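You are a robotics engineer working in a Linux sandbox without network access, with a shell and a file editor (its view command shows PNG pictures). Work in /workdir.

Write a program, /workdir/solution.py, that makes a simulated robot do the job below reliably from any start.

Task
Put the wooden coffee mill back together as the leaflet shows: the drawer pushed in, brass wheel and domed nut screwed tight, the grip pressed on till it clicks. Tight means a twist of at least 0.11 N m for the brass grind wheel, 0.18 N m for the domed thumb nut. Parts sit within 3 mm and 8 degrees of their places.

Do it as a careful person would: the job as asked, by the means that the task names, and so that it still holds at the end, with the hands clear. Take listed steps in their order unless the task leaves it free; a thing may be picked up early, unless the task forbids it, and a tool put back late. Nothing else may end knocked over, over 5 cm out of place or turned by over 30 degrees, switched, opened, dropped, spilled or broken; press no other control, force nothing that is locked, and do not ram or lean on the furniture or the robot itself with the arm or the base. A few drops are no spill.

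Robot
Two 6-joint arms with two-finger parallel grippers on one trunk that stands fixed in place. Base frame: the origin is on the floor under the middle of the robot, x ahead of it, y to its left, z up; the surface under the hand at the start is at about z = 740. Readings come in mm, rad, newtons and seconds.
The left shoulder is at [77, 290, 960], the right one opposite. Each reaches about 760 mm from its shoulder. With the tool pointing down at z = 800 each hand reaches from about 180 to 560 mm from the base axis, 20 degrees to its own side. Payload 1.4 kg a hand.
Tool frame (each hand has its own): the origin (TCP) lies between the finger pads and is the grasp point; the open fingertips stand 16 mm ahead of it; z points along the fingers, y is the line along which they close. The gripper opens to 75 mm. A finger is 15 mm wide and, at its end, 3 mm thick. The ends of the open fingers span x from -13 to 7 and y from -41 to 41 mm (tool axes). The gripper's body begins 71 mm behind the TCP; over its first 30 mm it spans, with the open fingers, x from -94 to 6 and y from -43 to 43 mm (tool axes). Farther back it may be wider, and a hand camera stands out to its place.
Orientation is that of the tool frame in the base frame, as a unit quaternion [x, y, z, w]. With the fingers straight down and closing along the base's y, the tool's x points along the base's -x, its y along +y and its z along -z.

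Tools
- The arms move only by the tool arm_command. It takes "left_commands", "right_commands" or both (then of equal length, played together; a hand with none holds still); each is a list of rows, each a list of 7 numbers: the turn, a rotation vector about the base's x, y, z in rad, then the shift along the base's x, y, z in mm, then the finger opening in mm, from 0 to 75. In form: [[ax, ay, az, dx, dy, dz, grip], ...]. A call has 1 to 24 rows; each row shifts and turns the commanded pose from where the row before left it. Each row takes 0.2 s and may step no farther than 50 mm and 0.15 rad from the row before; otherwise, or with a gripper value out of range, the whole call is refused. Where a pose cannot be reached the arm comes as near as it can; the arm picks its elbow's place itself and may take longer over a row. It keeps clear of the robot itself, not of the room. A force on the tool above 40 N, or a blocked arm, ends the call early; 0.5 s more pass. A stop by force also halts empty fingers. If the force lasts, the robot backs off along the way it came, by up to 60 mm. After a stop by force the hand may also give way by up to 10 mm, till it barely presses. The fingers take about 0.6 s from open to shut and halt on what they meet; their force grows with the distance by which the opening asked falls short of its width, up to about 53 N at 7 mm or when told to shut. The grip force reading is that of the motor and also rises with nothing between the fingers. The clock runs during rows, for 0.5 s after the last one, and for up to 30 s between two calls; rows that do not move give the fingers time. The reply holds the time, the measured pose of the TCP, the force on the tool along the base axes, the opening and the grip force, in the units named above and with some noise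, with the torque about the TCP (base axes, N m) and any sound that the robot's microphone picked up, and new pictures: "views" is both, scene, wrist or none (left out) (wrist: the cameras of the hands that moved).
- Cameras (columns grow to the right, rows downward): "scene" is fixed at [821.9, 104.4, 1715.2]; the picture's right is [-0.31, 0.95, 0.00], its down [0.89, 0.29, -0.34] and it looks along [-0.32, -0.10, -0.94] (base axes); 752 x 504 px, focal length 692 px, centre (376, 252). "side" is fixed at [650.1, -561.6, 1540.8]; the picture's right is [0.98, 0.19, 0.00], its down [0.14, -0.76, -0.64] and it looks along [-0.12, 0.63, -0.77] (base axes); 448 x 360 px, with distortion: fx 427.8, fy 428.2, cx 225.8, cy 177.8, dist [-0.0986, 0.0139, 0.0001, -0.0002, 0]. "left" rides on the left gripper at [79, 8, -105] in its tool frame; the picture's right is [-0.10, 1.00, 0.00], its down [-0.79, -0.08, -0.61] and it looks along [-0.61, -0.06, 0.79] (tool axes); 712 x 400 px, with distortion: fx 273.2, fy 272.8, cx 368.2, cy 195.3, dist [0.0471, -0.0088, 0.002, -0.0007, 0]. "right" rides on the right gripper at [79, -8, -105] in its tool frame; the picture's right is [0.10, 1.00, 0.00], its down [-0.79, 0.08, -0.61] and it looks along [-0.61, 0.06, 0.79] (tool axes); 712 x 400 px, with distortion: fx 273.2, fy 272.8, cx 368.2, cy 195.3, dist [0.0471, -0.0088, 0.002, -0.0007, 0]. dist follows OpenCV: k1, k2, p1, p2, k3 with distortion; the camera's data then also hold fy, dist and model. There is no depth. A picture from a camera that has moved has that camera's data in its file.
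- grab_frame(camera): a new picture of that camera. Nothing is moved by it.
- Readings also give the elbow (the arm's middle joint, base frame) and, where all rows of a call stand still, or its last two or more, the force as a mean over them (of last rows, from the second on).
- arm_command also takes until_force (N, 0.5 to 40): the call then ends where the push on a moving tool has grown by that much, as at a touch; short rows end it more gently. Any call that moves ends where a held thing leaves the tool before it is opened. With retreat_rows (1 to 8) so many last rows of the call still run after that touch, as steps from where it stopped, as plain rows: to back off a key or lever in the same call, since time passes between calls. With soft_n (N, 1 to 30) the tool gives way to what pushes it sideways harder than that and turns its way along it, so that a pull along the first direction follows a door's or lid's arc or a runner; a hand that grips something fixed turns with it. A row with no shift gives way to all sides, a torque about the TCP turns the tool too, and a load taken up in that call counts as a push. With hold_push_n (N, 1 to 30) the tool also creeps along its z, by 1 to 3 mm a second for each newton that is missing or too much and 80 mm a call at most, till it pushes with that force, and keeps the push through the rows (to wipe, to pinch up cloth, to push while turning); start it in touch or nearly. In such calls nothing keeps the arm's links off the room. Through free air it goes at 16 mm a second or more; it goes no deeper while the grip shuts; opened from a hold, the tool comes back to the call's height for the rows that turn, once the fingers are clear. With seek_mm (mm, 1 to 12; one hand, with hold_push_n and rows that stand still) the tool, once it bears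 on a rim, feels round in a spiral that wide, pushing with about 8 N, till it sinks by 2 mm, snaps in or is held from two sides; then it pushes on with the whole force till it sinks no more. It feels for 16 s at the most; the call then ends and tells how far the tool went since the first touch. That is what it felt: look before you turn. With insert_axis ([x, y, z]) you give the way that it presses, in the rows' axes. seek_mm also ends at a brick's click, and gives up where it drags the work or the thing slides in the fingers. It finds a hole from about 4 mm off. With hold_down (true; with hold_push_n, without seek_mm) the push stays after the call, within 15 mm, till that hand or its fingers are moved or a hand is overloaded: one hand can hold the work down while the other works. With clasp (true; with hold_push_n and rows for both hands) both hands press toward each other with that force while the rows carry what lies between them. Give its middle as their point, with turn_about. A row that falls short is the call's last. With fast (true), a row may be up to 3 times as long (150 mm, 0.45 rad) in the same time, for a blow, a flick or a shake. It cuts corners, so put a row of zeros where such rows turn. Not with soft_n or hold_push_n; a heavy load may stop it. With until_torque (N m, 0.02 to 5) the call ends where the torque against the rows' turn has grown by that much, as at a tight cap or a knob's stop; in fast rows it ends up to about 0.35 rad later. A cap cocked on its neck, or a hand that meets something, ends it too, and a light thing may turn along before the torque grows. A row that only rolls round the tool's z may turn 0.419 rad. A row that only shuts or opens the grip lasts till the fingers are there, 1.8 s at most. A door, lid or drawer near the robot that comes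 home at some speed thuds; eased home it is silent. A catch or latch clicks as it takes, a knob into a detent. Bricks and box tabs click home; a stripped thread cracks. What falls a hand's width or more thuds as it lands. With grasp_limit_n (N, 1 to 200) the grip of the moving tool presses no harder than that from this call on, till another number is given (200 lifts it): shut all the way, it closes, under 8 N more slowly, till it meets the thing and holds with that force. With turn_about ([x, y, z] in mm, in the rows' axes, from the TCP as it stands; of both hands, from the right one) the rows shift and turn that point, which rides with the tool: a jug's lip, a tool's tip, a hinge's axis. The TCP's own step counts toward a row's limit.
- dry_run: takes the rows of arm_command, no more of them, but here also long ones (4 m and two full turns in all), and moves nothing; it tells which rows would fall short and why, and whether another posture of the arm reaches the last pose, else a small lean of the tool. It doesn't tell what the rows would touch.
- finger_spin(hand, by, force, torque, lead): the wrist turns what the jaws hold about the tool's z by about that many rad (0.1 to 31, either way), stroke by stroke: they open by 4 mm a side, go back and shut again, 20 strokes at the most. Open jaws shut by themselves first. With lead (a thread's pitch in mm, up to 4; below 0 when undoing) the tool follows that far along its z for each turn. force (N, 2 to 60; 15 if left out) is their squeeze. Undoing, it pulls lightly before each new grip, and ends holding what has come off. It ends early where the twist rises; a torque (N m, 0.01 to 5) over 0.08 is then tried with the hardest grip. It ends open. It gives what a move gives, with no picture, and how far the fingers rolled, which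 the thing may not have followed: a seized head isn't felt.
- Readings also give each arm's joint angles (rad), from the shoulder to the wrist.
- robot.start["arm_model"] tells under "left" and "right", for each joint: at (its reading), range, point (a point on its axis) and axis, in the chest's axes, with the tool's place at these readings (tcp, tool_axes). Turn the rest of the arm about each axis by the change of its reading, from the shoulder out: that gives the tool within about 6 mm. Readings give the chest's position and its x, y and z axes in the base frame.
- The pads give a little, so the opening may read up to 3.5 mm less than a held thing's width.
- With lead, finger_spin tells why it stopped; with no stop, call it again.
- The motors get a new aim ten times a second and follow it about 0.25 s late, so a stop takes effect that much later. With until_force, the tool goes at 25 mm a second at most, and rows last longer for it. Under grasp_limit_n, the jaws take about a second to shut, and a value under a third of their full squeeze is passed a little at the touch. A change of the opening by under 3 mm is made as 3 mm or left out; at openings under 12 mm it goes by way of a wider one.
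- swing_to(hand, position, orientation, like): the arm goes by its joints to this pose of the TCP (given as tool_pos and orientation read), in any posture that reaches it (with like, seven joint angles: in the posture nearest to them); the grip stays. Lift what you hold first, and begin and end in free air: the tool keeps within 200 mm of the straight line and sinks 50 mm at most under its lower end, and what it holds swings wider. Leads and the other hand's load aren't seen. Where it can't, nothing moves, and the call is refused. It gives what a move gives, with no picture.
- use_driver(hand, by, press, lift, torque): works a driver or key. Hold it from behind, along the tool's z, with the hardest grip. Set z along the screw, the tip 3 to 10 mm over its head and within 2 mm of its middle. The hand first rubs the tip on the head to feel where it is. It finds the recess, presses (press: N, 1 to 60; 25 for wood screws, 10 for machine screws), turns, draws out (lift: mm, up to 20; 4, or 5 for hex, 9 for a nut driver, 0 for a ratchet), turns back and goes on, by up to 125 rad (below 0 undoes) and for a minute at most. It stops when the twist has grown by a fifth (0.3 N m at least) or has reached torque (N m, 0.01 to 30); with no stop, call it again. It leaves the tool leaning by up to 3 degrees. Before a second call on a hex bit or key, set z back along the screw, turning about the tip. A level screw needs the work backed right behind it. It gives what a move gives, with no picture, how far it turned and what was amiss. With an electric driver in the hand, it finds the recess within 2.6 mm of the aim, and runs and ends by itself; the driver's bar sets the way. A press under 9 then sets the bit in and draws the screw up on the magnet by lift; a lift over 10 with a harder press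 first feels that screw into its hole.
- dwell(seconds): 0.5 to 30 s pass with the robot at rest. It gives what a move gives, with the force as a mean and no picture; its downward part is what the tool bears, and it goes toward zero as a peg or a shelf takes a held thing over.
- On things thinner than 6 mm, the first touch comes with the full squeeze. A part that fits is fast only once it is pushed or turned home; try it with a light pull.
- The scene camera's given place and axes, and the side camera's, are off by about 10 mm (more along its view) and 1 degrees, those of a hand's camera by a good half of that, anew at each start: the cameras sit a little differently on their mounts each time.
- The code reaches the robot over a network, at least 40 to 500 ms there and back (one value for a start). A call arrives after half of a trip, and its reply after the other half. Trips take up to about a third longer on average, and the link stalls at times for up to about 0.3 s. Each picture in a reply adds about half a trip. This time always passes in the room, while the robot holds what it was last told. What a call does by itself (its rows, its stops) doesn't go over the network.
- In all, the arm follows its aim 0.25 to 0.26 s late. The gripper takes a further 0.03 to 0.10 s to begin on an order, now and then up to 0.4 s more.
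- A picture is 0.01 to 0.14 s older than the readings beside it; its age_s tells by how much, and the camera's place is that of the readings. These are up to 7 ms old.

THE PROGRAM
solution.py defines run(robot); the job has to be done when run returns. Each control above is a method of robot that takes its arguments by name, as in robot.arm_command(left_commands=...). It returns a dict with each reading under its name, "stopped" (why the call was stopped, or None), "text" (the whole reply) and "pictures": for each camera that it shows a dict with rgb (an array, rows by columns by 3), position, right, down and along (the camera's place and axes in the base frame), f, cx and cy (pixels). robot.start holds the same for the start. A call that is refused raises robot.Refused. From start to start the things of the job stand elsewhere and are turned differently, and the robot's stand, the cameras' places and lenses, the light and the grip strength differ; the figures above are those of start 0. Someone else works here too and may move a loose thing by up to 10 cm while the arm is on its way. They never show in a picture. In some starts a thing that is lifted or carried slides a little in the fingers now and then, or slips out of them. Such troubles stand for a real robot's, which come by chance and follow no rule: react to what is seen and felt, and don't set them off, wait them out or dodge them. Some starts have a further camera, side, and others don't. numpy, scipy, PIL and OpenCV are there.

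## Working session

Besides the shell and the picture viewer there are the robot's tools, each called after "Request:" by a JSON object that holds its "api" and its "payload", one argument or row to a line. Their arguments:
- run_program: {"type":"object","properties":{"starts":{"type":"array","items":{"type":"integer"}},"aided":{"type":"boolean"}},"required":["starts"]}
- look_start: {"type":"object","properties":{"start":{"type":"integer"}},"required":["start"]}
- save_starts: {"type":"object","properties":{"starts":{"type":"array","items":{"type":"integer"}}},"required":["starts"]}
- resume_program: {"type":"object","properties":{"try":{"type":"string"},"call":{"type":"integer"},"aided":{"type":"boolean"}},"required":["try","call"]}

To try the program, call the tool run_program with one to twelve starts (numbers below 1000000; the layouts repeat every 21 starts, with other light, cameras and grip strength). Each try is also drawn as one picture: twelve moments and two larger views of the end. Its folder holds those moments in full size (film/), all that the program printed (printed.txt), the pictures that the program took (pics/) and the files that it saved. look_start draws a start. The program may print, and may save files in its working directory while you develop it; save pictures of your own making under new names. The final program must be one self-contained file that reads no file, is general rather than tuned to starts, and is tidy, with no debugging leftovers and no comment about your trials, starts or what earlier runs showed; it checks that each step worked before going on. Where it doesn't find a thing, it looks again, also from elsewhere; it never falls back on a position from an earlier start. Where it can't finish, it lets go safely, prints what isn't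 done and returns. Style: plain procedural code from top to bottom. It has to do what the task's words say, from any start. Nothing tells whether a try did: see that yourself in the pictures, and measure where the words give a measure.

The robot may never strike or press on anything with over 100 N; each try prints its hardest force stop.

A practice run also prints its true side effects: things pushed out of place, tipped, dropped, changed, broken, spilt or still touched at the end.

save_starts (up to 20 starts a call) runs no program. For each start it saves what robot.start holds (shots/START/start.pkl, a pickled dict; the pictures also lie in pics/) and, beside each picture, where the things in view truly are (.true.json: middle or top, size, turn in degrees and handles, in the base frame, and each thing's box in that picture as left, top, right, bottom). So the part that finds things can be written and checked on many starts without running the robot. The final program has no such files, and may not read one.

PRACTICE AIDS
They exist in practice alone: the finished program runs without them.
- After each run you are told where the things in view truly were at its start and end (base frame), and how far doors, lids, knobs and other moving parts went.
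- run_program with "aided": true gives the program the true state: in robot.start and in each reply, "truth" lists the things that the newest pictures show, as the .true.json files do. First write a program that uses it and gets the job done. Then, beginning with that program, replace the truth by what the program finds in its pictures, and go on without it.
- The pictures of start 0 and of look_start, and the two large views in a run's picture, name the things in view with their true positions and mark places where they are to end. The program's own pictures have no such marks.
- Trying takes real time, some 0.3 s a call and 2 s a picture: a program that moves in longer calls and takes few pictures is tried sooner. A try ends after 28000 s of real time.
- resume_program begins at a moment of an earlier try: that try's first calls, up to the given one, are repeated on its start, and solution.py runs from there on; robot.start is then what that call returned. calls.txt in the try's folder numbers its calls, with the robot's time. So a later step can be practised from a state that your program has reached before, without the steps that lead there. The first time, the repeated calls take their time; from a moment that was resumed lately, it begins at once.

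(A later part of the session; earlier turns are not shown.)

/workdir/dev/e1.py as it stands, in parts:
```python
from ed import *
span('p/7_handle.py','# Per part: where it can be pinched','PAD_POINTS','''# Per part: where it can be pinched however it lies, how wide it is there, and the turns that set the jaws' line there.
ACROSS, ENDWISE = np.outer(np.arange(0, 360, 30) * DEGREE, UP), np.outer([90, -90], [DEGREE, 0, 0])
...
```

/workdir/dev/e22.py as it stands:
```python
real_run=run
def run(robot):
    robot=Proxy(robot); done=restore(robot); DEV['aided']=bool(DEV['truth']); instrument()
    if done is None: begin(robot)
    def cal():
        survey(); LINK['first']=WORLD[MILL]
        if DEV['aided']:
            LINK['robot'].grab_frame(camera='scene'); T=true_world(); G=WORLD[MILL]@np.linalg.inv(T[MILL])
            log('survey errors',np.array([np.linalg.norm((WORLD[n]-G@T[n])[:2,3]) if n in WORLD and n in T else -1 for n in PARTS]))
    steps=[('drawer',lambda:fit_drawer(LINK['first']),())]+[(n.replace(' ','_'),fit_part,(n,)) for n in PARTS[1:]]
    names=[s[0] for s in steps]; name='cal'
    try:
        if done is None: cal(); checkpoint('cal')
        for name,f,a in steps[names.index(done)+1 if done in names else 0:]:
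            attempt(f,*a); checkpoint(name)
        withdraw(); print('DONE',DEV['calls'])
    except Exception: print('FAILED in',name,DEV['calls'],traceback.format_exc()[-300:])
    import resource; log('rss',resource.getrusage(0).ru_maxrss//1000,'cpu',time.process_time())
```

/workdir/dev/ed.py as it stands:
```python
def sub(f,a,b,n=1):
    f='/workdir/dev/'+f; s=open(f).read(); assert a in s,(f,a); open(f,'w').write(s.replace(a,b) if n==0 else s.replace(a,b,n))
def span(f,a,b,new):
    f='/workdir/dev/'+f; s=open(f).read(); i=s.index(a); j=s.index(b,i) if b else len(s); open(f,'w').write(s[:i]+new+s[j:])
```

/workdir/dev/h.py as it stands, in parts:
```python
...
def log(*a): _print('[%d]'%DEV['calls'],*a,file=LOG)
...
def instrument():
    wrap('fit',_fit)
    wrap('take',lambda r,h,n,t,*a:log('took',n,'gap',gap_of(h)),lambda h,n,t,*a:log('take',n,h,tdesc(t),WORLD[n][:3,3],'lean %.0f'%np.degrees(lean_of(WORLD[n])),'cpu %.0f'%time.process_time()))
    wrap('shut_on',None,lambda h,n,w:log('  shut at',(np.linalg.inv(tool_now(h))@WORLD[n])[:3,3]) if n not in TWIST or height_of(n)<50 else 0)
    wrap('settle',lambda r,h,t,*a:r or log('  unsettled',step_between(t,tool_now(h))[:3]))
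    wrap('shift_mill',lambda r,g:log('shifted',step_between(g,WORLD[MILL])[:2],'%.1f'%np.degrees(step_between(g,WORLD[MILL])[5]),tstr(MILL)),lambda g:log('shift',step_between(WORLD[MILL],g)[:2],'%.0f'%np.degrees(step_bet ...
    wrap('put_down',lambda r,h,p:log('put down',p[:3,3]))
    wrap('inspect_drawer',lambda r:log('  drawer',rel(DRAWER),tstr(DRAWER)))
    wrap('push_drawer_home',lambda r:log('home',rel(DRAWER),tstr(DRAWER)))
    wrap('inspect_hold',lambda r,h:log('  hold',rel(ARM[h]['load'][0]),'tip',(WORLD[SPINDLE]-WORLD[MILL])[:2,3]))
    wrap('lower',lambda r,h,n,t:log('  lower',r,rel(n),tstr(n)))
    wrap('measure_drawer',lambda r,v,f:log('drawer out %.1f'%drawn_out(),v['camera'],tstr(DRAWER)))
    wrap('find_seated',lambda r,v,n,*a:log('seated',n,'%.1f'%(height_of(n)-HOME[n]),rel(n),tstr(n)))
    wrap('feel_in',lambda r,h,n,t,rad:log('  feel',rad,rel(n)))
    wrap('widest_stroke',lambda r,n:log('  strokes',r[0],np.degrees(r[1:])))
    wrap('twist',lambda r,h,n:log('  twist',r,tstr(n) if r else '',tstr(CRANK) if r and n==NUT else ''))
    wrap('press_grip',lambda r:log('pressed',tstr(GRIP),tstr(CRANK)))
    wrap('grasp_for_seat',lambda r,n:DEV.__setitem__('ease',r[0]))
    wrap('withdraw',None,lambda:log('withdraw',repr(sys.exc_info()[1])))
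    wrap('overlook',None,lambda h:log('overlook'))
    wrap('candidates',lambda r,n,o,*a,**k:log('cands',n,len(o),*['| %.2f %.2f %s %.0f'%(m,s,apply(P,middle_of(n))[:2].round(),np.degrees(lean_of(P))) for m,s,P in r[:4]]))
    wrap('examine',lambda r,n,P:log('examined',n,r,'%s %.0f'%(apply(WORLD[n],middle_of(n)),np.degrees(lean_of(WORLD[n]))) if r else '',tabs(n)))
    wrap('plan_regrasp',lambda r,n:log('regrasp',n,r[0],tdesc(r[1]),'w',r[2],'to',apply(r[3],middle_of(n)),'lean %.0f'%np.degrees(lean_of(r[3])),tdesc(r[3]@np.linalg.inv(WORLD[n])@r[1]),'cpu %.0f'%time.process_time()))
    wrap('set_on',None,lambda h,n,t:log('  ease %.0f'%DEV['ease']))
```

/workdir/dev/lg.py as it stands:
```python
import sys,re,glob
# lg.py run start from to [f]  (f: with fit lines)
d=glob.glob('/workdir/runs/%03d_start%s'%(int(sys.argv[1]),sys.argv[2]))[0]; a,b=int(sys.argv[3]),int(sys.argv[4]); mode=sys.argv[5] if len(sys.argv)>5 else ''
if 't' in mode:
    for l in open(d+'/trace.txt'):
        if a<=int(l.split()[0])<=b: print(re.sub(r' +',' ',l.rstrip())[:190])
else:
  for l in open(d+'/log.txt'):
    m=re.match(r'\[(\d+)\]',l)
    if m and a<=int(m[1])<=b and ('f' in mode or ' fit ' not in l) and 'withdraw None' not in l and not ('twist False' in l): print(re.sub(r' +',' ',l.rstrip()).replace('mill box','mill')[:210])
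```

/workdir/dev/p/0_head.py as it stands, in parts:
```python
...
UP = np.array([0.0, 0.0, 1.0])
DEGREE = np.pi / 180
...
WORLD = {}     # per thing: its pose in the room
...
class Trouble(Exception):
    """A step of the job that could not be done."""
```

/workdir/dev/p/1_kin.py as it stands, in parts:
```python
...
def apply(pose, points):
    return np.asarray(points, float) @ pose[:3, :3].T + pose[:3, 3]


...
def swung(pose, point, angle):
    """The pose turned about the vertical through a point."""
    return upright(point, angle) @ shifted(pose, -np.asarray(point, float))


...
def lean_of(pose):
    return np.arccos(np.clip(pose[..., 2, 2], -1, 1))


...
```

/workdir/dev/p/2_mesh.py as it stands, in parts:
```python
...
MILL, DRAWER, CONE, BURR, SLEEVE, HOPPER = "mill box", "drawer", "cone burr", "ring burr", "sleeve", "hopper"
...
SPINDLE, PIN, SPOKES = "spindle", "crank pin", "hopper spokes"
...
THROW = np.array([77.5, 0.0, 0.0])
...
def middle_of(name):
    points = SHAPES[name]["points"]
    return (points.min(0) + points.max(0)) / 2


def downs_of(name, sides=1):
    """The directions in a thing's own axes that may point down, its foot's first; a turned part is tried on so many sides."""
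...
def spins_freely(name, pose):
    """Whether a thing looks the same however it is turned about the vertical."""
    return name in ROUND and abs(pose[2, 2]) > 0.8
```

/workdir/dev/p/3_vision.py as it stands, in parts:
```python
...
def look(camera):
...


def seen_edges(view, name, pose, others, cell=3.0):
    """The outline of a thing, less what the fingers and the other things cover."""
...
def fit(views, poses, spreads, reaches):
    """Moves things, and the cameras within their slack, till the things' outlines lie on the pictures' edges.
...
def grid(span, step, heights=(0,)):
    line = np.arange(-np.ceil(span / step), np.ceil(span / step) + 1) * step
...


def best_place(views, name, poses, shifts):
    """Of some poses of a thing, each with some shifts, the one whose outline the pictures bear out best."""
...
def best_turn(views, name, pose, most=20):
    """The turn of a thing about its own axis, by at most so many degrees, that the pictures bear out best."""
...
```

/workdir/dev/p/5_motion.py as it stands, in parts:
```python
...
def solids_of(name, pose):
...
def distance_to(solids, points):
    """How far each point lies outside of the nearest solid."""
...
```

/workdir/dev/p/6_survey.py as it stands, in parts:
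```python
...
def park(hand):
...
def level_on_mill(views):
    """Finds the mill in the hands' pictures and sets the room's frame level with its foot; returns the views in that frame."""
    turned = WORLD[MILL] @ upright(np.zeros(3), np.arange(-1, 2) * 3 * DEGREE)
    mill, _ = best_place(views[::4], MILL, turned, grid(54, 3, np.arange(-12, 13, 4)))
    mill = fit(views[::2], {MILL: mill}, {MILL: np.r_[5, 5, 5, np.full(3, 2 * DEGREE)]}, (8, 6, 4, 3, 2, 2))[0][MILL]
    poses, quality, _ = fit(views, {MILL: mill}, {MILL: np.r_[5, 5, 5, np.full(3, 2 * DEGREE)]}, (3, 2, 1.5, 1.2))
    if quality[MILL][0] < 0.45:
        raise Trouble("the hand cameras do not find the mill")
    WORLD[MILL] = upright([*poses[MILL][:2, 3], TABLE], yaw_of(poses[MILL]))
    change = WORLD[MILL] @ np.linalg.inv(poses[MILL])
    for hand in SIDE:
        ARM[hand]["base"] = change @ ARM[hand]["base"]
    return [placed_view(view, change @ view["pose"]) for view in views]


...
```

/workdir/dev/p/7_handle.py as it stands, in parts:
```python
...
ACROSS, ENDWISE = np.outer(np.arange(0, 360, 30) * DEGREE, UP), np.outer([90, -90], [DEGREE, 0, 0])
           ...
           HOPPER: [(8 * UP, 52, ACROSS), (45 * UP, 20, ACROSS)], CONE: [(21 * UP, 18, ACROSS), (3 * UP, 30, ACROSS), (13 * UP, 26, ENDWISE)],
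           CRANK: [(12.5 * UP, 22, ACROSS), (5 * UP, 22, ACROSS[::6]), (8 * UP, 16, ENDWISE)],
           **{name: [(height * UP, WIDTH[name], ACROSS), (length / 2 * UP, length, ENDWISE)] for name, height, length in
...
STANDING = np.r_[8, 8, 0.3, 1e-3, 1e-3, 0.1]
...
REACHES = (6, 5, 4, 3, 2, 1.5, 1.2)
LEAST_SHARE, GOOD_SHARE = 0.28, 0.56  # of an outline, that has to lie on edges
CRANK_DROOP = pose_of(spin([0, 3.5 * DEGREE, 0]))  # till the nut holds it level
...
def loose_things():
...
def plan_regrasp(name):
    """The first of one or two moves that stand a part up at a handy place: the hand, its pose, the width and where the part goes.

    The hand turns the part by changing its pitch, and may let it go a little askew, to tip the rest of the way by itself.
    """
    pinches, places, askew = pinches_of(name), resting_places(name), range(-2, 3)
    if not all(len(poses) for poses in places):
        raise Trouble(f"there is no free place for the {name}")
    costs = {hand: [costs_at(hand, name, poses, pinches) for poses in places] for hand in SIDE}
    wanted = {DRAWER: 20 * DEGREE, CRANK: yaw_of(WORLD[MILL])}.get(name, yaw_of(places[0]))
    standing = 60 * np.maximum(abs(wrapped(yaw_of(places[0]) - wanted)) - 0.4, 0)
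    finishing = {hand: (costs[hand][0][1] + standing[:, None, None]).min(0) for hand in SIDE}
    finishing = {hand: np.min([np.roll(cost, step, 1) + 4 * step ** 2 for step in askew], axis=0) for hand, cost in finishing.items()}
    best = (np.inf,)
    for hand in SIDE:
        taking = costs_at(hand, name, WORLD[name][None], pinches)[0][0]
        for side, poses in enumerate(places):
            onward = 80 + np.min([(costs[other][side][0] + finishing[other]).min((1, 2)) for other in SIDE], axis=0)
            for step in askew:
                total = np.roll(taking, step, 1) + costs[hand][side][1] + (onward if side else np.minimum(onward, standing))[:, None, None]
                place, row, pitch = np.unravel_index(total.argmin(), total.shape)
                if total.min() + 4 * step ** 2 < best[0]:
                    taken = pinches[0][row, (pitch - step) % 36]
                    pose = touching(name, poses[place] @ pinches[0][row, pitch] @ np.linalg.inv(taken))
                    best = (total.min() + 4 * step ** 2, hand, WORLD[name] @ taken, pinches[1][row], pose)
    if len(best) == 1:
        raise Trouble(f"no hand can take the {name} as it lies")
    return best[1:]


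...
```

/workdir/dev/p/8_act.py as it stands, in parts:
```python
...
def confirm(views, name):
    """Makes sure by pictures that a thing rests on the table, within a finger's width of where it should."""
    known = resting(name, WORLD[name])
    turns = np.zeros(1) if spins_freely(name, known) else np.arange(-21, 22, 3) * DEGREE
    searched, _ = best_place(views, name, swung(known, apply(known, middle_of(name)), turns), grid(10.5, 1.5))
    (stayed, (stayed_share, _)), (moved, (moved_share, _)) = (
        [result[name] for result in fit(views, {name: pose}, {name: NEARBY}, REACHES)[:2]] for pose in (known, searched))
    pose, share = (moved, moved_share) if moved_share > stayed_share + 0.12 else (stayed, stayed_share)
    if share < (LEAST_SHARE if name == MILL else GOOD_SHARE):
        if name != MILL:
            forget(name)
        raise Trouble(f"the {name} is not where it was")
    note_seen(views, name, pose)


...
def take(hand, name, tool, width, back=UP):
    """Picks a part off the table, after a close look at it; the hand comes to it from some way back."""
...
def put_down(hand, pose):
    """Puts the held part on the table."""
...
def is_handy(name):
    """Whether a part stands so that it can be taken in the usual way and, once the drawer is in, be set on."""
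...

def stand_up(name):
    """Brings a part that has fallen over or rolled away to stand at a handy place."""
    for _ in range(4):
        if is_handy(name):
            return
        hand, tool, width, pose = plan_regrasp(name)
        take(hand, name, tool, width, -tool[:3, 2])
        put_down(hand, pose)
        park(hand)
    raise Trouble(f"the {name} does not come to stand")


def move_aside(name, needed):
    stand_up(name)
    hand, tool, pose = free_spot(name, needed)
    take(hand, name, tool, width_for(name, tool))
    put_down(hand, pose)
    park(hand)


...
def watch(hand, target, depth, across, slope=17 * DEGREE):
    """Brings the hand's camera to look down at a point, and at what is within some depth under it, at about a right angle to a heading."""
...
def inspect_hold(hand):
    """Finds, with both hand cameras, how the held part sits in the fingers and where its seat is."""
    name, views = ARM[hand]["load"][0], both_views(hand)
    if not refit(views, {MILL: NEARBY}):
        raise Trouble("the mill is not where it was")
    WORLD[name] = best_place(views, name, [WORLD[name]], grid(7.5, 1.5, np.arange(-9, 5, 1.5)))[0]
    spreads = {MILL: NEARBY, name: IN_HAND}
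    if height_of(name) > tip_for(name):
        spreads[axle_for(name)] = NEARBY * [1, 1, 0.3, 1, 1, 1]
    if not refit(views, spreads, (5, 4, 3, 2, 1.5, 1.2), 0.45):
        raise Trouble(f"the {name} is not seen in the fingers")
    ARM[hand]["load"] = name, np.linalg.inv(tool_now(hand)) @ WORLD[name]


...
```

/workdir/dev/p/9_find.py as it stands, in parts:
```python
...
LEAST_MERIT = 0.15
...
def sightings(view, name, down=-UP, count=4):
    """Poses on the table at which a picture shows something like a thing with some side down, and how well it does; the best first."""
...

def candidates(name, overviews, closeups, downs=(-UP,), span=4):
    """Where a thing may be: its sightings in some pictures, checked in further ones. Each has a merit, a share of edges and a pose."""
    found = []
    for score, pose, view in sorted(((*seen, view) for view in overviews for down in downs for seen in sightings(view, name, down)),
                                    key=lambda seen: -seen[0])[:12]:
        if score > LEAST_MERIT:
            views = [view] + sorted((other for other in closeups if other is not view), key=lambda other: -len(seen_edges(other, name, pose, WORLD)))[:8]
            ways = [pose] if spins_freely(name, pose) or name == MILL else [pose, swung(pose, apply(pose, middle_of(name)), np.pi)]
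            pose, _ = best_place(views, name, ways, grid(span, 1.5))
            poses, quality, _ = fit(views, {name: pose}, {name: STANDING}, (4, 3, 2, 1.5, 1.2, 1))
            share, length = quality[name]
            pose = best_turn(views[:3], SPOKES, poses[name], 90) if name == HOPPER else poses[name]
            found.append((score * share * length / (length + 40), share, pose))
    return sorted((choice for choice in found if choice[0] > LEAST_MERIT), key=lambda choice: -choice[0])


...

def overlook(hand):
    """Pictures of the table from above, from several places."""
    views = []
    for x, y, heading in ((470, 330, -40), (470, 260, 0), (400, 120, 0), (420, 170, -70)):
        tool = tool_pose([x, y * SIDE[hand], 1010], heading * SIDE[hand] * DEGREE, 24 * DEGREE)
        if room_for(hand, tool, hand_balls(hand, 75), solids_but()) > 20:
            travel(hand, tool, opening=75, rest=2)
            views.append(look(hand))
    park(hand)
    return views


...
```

```bash
cd /workdir/dev; PYTHONPATH=. python3 - <<'E'
from ed import *
sub('p/7_handle.py','''(5 * UP, 22, ACROSS[::6]), (8 * UP, 16, ENDWISE)],''','''(5 * UP, 22, ACROSS[::6]), (8 * UP, 16, ENDWISE),
                   (THROW + 4 * UP, 18, ACROSS), (THROW / 2 + 4 * UP, 13, ACROSS[::6])],''')
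sub('p/7_handle.py','''    if not all(len(poses) for poses in places):
        raise Trouble(f"there is no free place for the {name}")
    costs = {hand''','''    if not all(len(poses) for poses in places):
        return ()
    costs = {hand''')
sub('p/7_handle.py','''    if len(best) == 1:
        raise Trouble(f"no hand can take the {name} as it lies")
    return best[1:]
''','''    return best[1:]
''')
span('p/8_act.py','def stand_up(','def move_aside(','''def clear_round(name):
    """Moves the nearest other part away from one that no hand can take."""
    middle = apply(WORLD[name], middle_of(name))
    gaps = {other: distance_to(solids_of(other, WORLD[other]), middle) for other in loose_things() if other != name}
    near = [other for other in sorted(gaps, key=gaps.get) if gaps[other] < 90 and is_handy(other)]
    if not near:
        raise Trouble(f"no hand can take the {name} as it lies")
    move_aside(near[0], np.r_[middle, 120][None])


def stand_up(name):
    """Brings a part that has fallen over or rolled away to stand at a handy place."""
    for _ in range(6):
        if is_handy(name):
            return
        move = plan_regrasp(name)
        if move:
            hand, tool, width, pose = move
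            take(hand, name, tool, width, -tool[:3, 2])
            put_down(hand, pose)
            park(hand)
        else:
            clear_round(name)
    raise Trouble(f"the {name} does not come to stand")


''')
sub('h.py',"lambda r,n:log('regrasp',n,r[0]","lambda r,n:log('no regrasp',n) if not r else log('regrasp',n,r[0]")
E
python3 lg.py 48 3 215 226 f;  python3 lg.py 48 3 505 517 f; R=../runs/048_start3; python3 tile.py 2 0.6 1 $R/ov_*_c224_*.jpg $R/ov_*_c220_*.jpg
```

```text
[220] fit 1 cone burr 0.95/118 d[-0.8 -0.6 -0.8] 0.9
[220] fit 1 cone burr 0.96/118 d[ 0.6 2.1 -0.7] 0.9
[220] put down [ 602.2 -187.7 755.5]
[221] regrasp cone burr right hd -99 p -31 w 30 to [ 602.6 -197.8 757.4] lean 20 hd 40 p 55 cpu 105
[221] take cone burr right hd -99 p -31 [ 602. -188. 754.8] lean 106 cpu 105
[224] fit 1 cone burr 0.49/82 d[ 0.8 1.2 -1.9] 2.2
[224] fit 1 cone burr 0.55/84 d[ 0.4 -0. -1.4] 2.3
[224] again the cone burr is not where it was
[226] fit 1 mill 0.89/303 d[-0. 0. -0.] 0.0
[226] fit 1 hopper 0.80/148 d[ 0. 0. -0.] 0.2
[226] fit 1 ring burr 0.90/63 d[ 0. -0. -0.] 0.0
[226] fit 1 crank 0.93/69 d[0. 0. 0.] 0.0
[226] fit 1 brass wheel 1.00/32 d[-0. -0. -0.] 0.0
[226] fit 1 lock ring 1.00/26 d[-0. -0. -0.] 0.0
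[226] fit 1 grip 0.95/20 d[-0. 0. -0.] 0.0
[226] fit 1 domed nut 0.96/24 d[ 0. -0. -0.] 0.0
[226] fit 1 sleeve 0.94/17 d[-0.1 0. -0. ] 0.0
[226] overlook
[505] fit 9 hopper 0.78/1322 d[0.1 0.1 0. ] 1.2
[505] fit 9 hopper 0.34/790 d[-0.4 0.2 -0.1] 4.2
[505] fit 9 hopper 0.33/732 d[-0.5 0.2 0. ] 0.8
[505] fit 9 hopper 0.25/1250 d[ 0.3 0.4 -0.1] 0.5
[505] fit 9 hopper 0.35/851 d[ 0.1 -0.7 0. ] 0.8
[505] fit 9 hopper 0.30/1180 d[-0.7 -0.3 -0. ] 0.3
[505] fit 9 hopper 0.24/859 d[0.2 0. 0.1] 0.5
[505] fit 9 hopper 0.27/813 d[ 0.6 -0.3 -0.2] 1.8
[505] fit 9 hopper 0.30/846 d[-0.3 0.4 0. ] 3.5
[505] fit 9 hopper 0.22/1438 d[-0.5 -0.2 -0. ] 0.8
[505] fit 9 hopper 0.21/1321 d[-0.1 -0.3 -0. ] 0.9
[505] cands hopper 1 | 0.39 0.78 [ 490. -193.] 0
[505] fit 8 hopper 0.78/1156 d[-0.8 0.1 0. ] 1.1
[505] fit 8 hopper 0.78/1156 d[0.2 0.6 0. ] 1.1
[505] fit 8 hopper 0.78/1156 d[0.2 0.6 0. ] 1.1
[505] fit 8 hopper 0.30/711 d[-0.4 0.4 -0.1] 4.2
[505] fit 8 hopper 0.30/782 d[ 0.7 -0.1 -0.1] 0.5
[505] fit 8 hopper 0.28/1151 d[ 0.3 -1. 0.1] 0.5
[505] fit 8 hopper 0.32/740 d[-0.5 -0.1 0. ] 0.4
[505] fit 8 hopper 0.27/669 d[ 0.3 -0.1 -0.2] 0.8
[505] fit 8 hopper 0.27/902 d[ 0.2 -0.7 0.1] 0.5
[505] fit 8 hopper 0.30/639 d[-0.7 0.1 0.1] 0.8
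[505] fit 8 hopper 0.27/755 d[0. 0.1 0. ] 1.5
[505] fit 8 hopper 0.34/578 d[ 0.1 -0.2 0.2] 0.1
[505] cands hopper 8 | 0.41 0.78 [ 490. -193.] 0 | 0.40 0.78 [ 490. -193.] 0 | 0.37 0.78 [ 490. -193.] 0
[510] fit 2 hopper 0.23/497 d[ 1. -0.1 -0.1] 1.1
[510] fit 2 hopper 0.21/530 d[-0.5 0.8 0.1] 1.3
[510] fit 2 hopper 0.18/463 d[-0.1 0.7 0.2] 0.3
[510] fit 2 hopper 0.16/515 d[ 0.6 -0.3 0.1] 1.7
[510] fit 2 hopper 0.70/901 d[-2.4 0.4 0.2] 0.2
[510] fit 2 hopper 0.22/819 d[ 0.7 0.4 -0.3] 0.7
[510] fit 2 hopper 0.22/954 d[ 0.2 0.2 -0.1] 0.6
[510] fit 2 hopper 0.26/447 d[-0.4 0.3 -0.1] 0.0
[510] fit 2 hopper 0.20/521 d[0.1 0.8 0.1] 3.6
[510] fit 2 hopper 0.23/430 d[-0.7 0.3 -0. ] 3.6
[510] fit 2 hopper 0.22/501 d[-0.2 -0.2 0.1] 0.7
[510] fit 2 hopper 0.22/403 d[ 0.7 0.7 -0.2] 1.7
[510] cands hopper 2
[511] examined hopper False TRUE [496.0, -195.0, 764.0] tilt 0 yaw 97.0
[516] fit 2 hopper 0.22/542 d[ 0.7 -0.1 -0. ] 4.5
[516] fit 2 hopper 0.25/522 d[ 0.2 -0.5 0.1] 1.3
[516] fit 2 hopper 0.73/877 d[-0.1 0.2 0.2] 0.8
[516] fit 2 hopper 0.25/434 d[-0.1 0.4 -0.2] 0.8
[516] fit 2 hopper 0.15/513 d[ 0.1 -0.5 0.1] 0.0
[516] fit 2 hopper 0.21/898 d[ 0.2 0.6 -0. ] 0.5
[516] fit 2 hopper 0.17/468 d[-0.2 0.2 0.1] 1.7
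[516] fit 2 hopper 0.23/945 d[ 0.4 0.4 -0.3] 1.4
[516] fit 2 hopper 0.28/544 d[-0.4 -0.2 -0. ] 1.5
[516] fit 2 hopper 0.21/515 d[ 0.6 0.1 -0.1] 1.5
[516] fit 2 hopper 0.33/890 d[-0. -1. 0.] 1.1
[516] fit 2 hopper 0.18/432 d[-0.5 1. 0.1] 1.0
[516] cands hopper 2 | 0.19 0.73 [ 490. -194.] 0
[517] examined hopper True [ 490.4 -193.8 764.6] 0 TRUE [496.0, -195.0, 764.0] tilt 0 yaw 97.0
```

View /workdir/v/a.png

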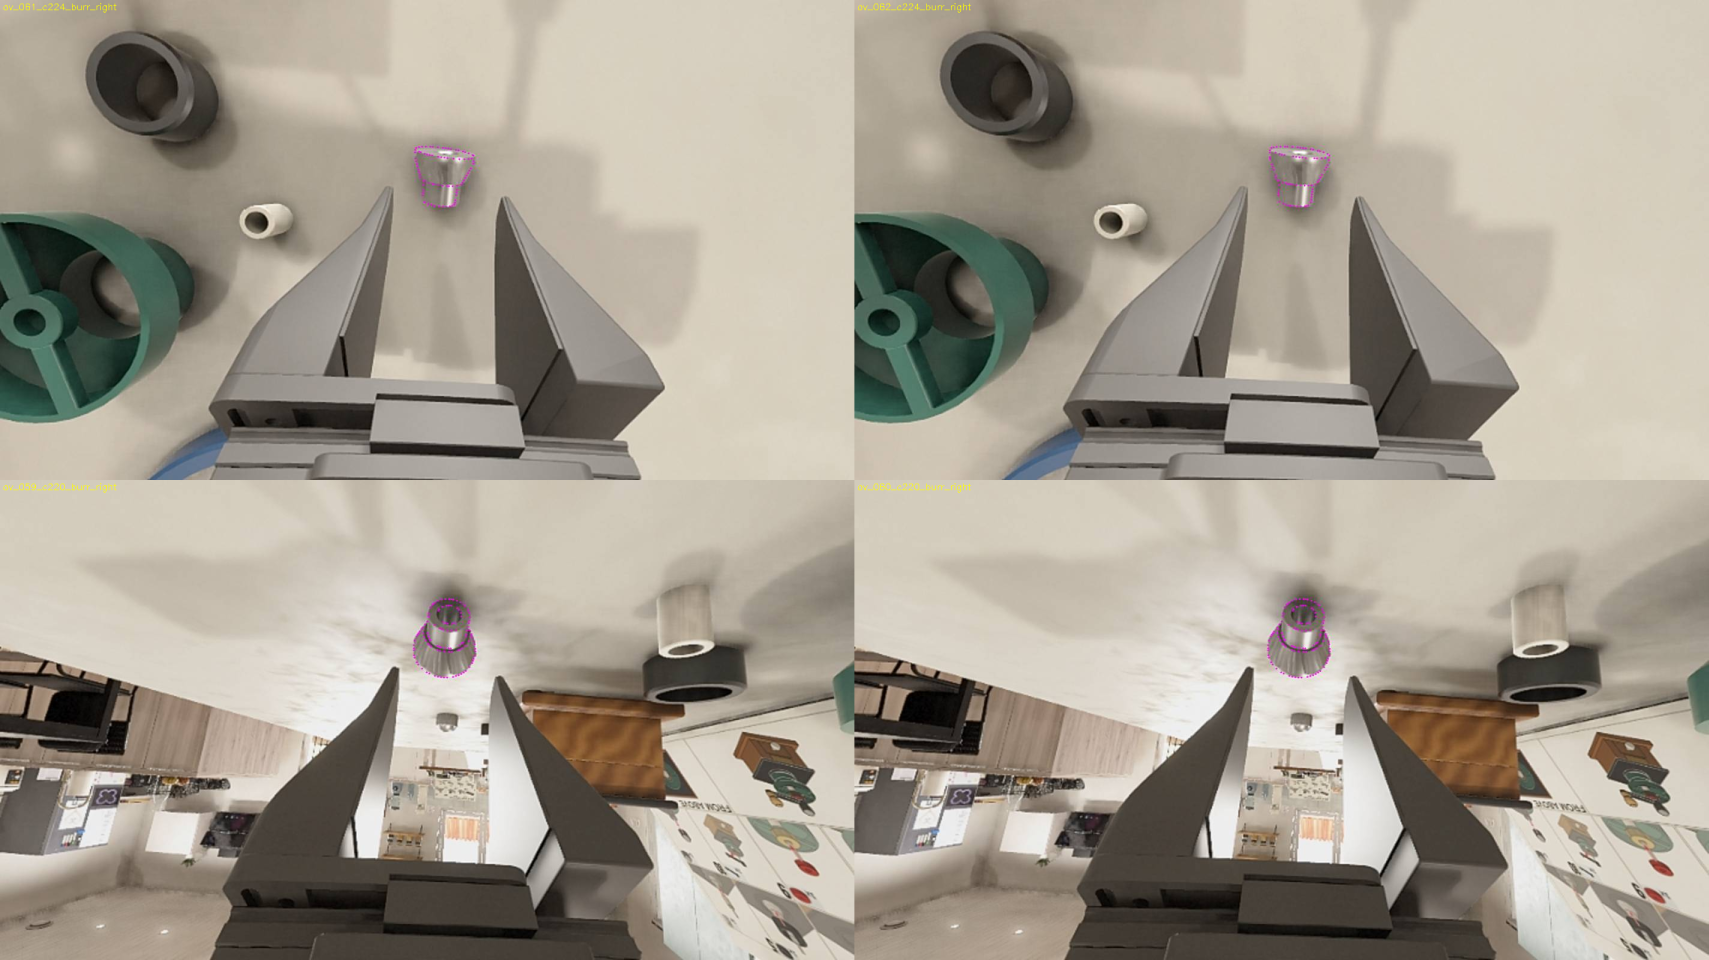

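```bash
cd /workdir/dev; PYTHONPATH=. python3 - <<'E'
from ed import *
sub('p/7_handle.py','LEAST_SHARE, GOOD_SHARE = 0.28, 0.56','LEAST_SHARE, FAIR_SHARE, GOOD_SHARE = 0.28, 0.45, 0.56')
sub('p/8_act.py','(LEAST_SHARE if name == MILL else GOOD_SHARE):','(LEAST_SHARE if name == MILL else FAIR_SHARE if lean_of(known) > 0.3 else GOOD_SHARE):')
sub('p/8_act.py','(5, 4, 3, 2, 1.5, 1.2), 0.45):','(5, 4, 3, 2, 1.5, 1.2), FAIR_SHARE):')
sub('p/6_survey.py','quality[MILL][0] < 0.45','quality[MILL][0] < FAIR_SHARE')
span('p/9_find.py','def candidates(','def overlook(','''def checked(name, pose, views, span=4):
    """Makes a sighting exact in some pictures; returns how much of the outline lies on edges, and the pose."""
    ways = [pose] if spins_freely(name, pose) or name == MILL else [pose, swung(pose, apply(pose, middle_of(name)), np.pi)]
    pose, _ = best_place(views, name, ways, grid(span, 1.5))
    poses, quality, _ = fit(views, {name: pose}, {name: STANDING}, (4, 3, 2, 1.5, 1.2, 1))
    share, length = quality[name]
    return share * length / (length + 10), best_turn(views[:3], SPOKES, poses[name], 90) if name == HOPPER else poses[name]


def candidates(name, overviews, closeups, downs=(-UP,), span=4):
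    """Where a thing may be: its sightings in some pictures, checked in further ones. Each has a merit, a share of edges and a pose."""
    found = []
    for score, pose, view in sorted(((*seen, view) for view in overviews for down in downs for seen in sightings(view, name, down)),
                                    key=lambda seen: -seen[0])[:12]:
        if score > LEAST_MERIT:
            others = sorted((other for other in closeups if other is not view), key=lambda other: -len(seen_edges(other, name, pose, WORLD)))
            share, pose = checked(name, pose, [view] + others[:8], span)
            found.append((score * share, share, pose))
    return sorted((choice for choice in found if choice[0] > LEAST_MERIT), key=lambda choice: -choice[0])


def examine(name, pose):
    """Looks closely, from two sides, whether a part lies about where it was sighted and on which side; returns whether it does."""
    middle, views = apply(pose, middle_of(name)), []
    hand, WORLD[name] = "left" if middle[1] > 0 else "right", pose
    for across in (45 * DEGREE, -45 * DEGREE):
        watch(hand, middle, 0, across, 45 * DEGREE)
        views.append(look(hand))
    park(hand)
    del WORLD[name]
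    choices = [checked(name, pose, views)] + [choice[1:] for choice in candidates(name, views, views, downs_of(name))[:3]]
    share, pose = max(choices, key=lambda choice: choice[0])
    if share > GOOD_SHARE:
        WORLD[name] = pose
    return name in WORLD


''')
E
./mk.sh p/*.py h.py e22.py
```

```text
built
```

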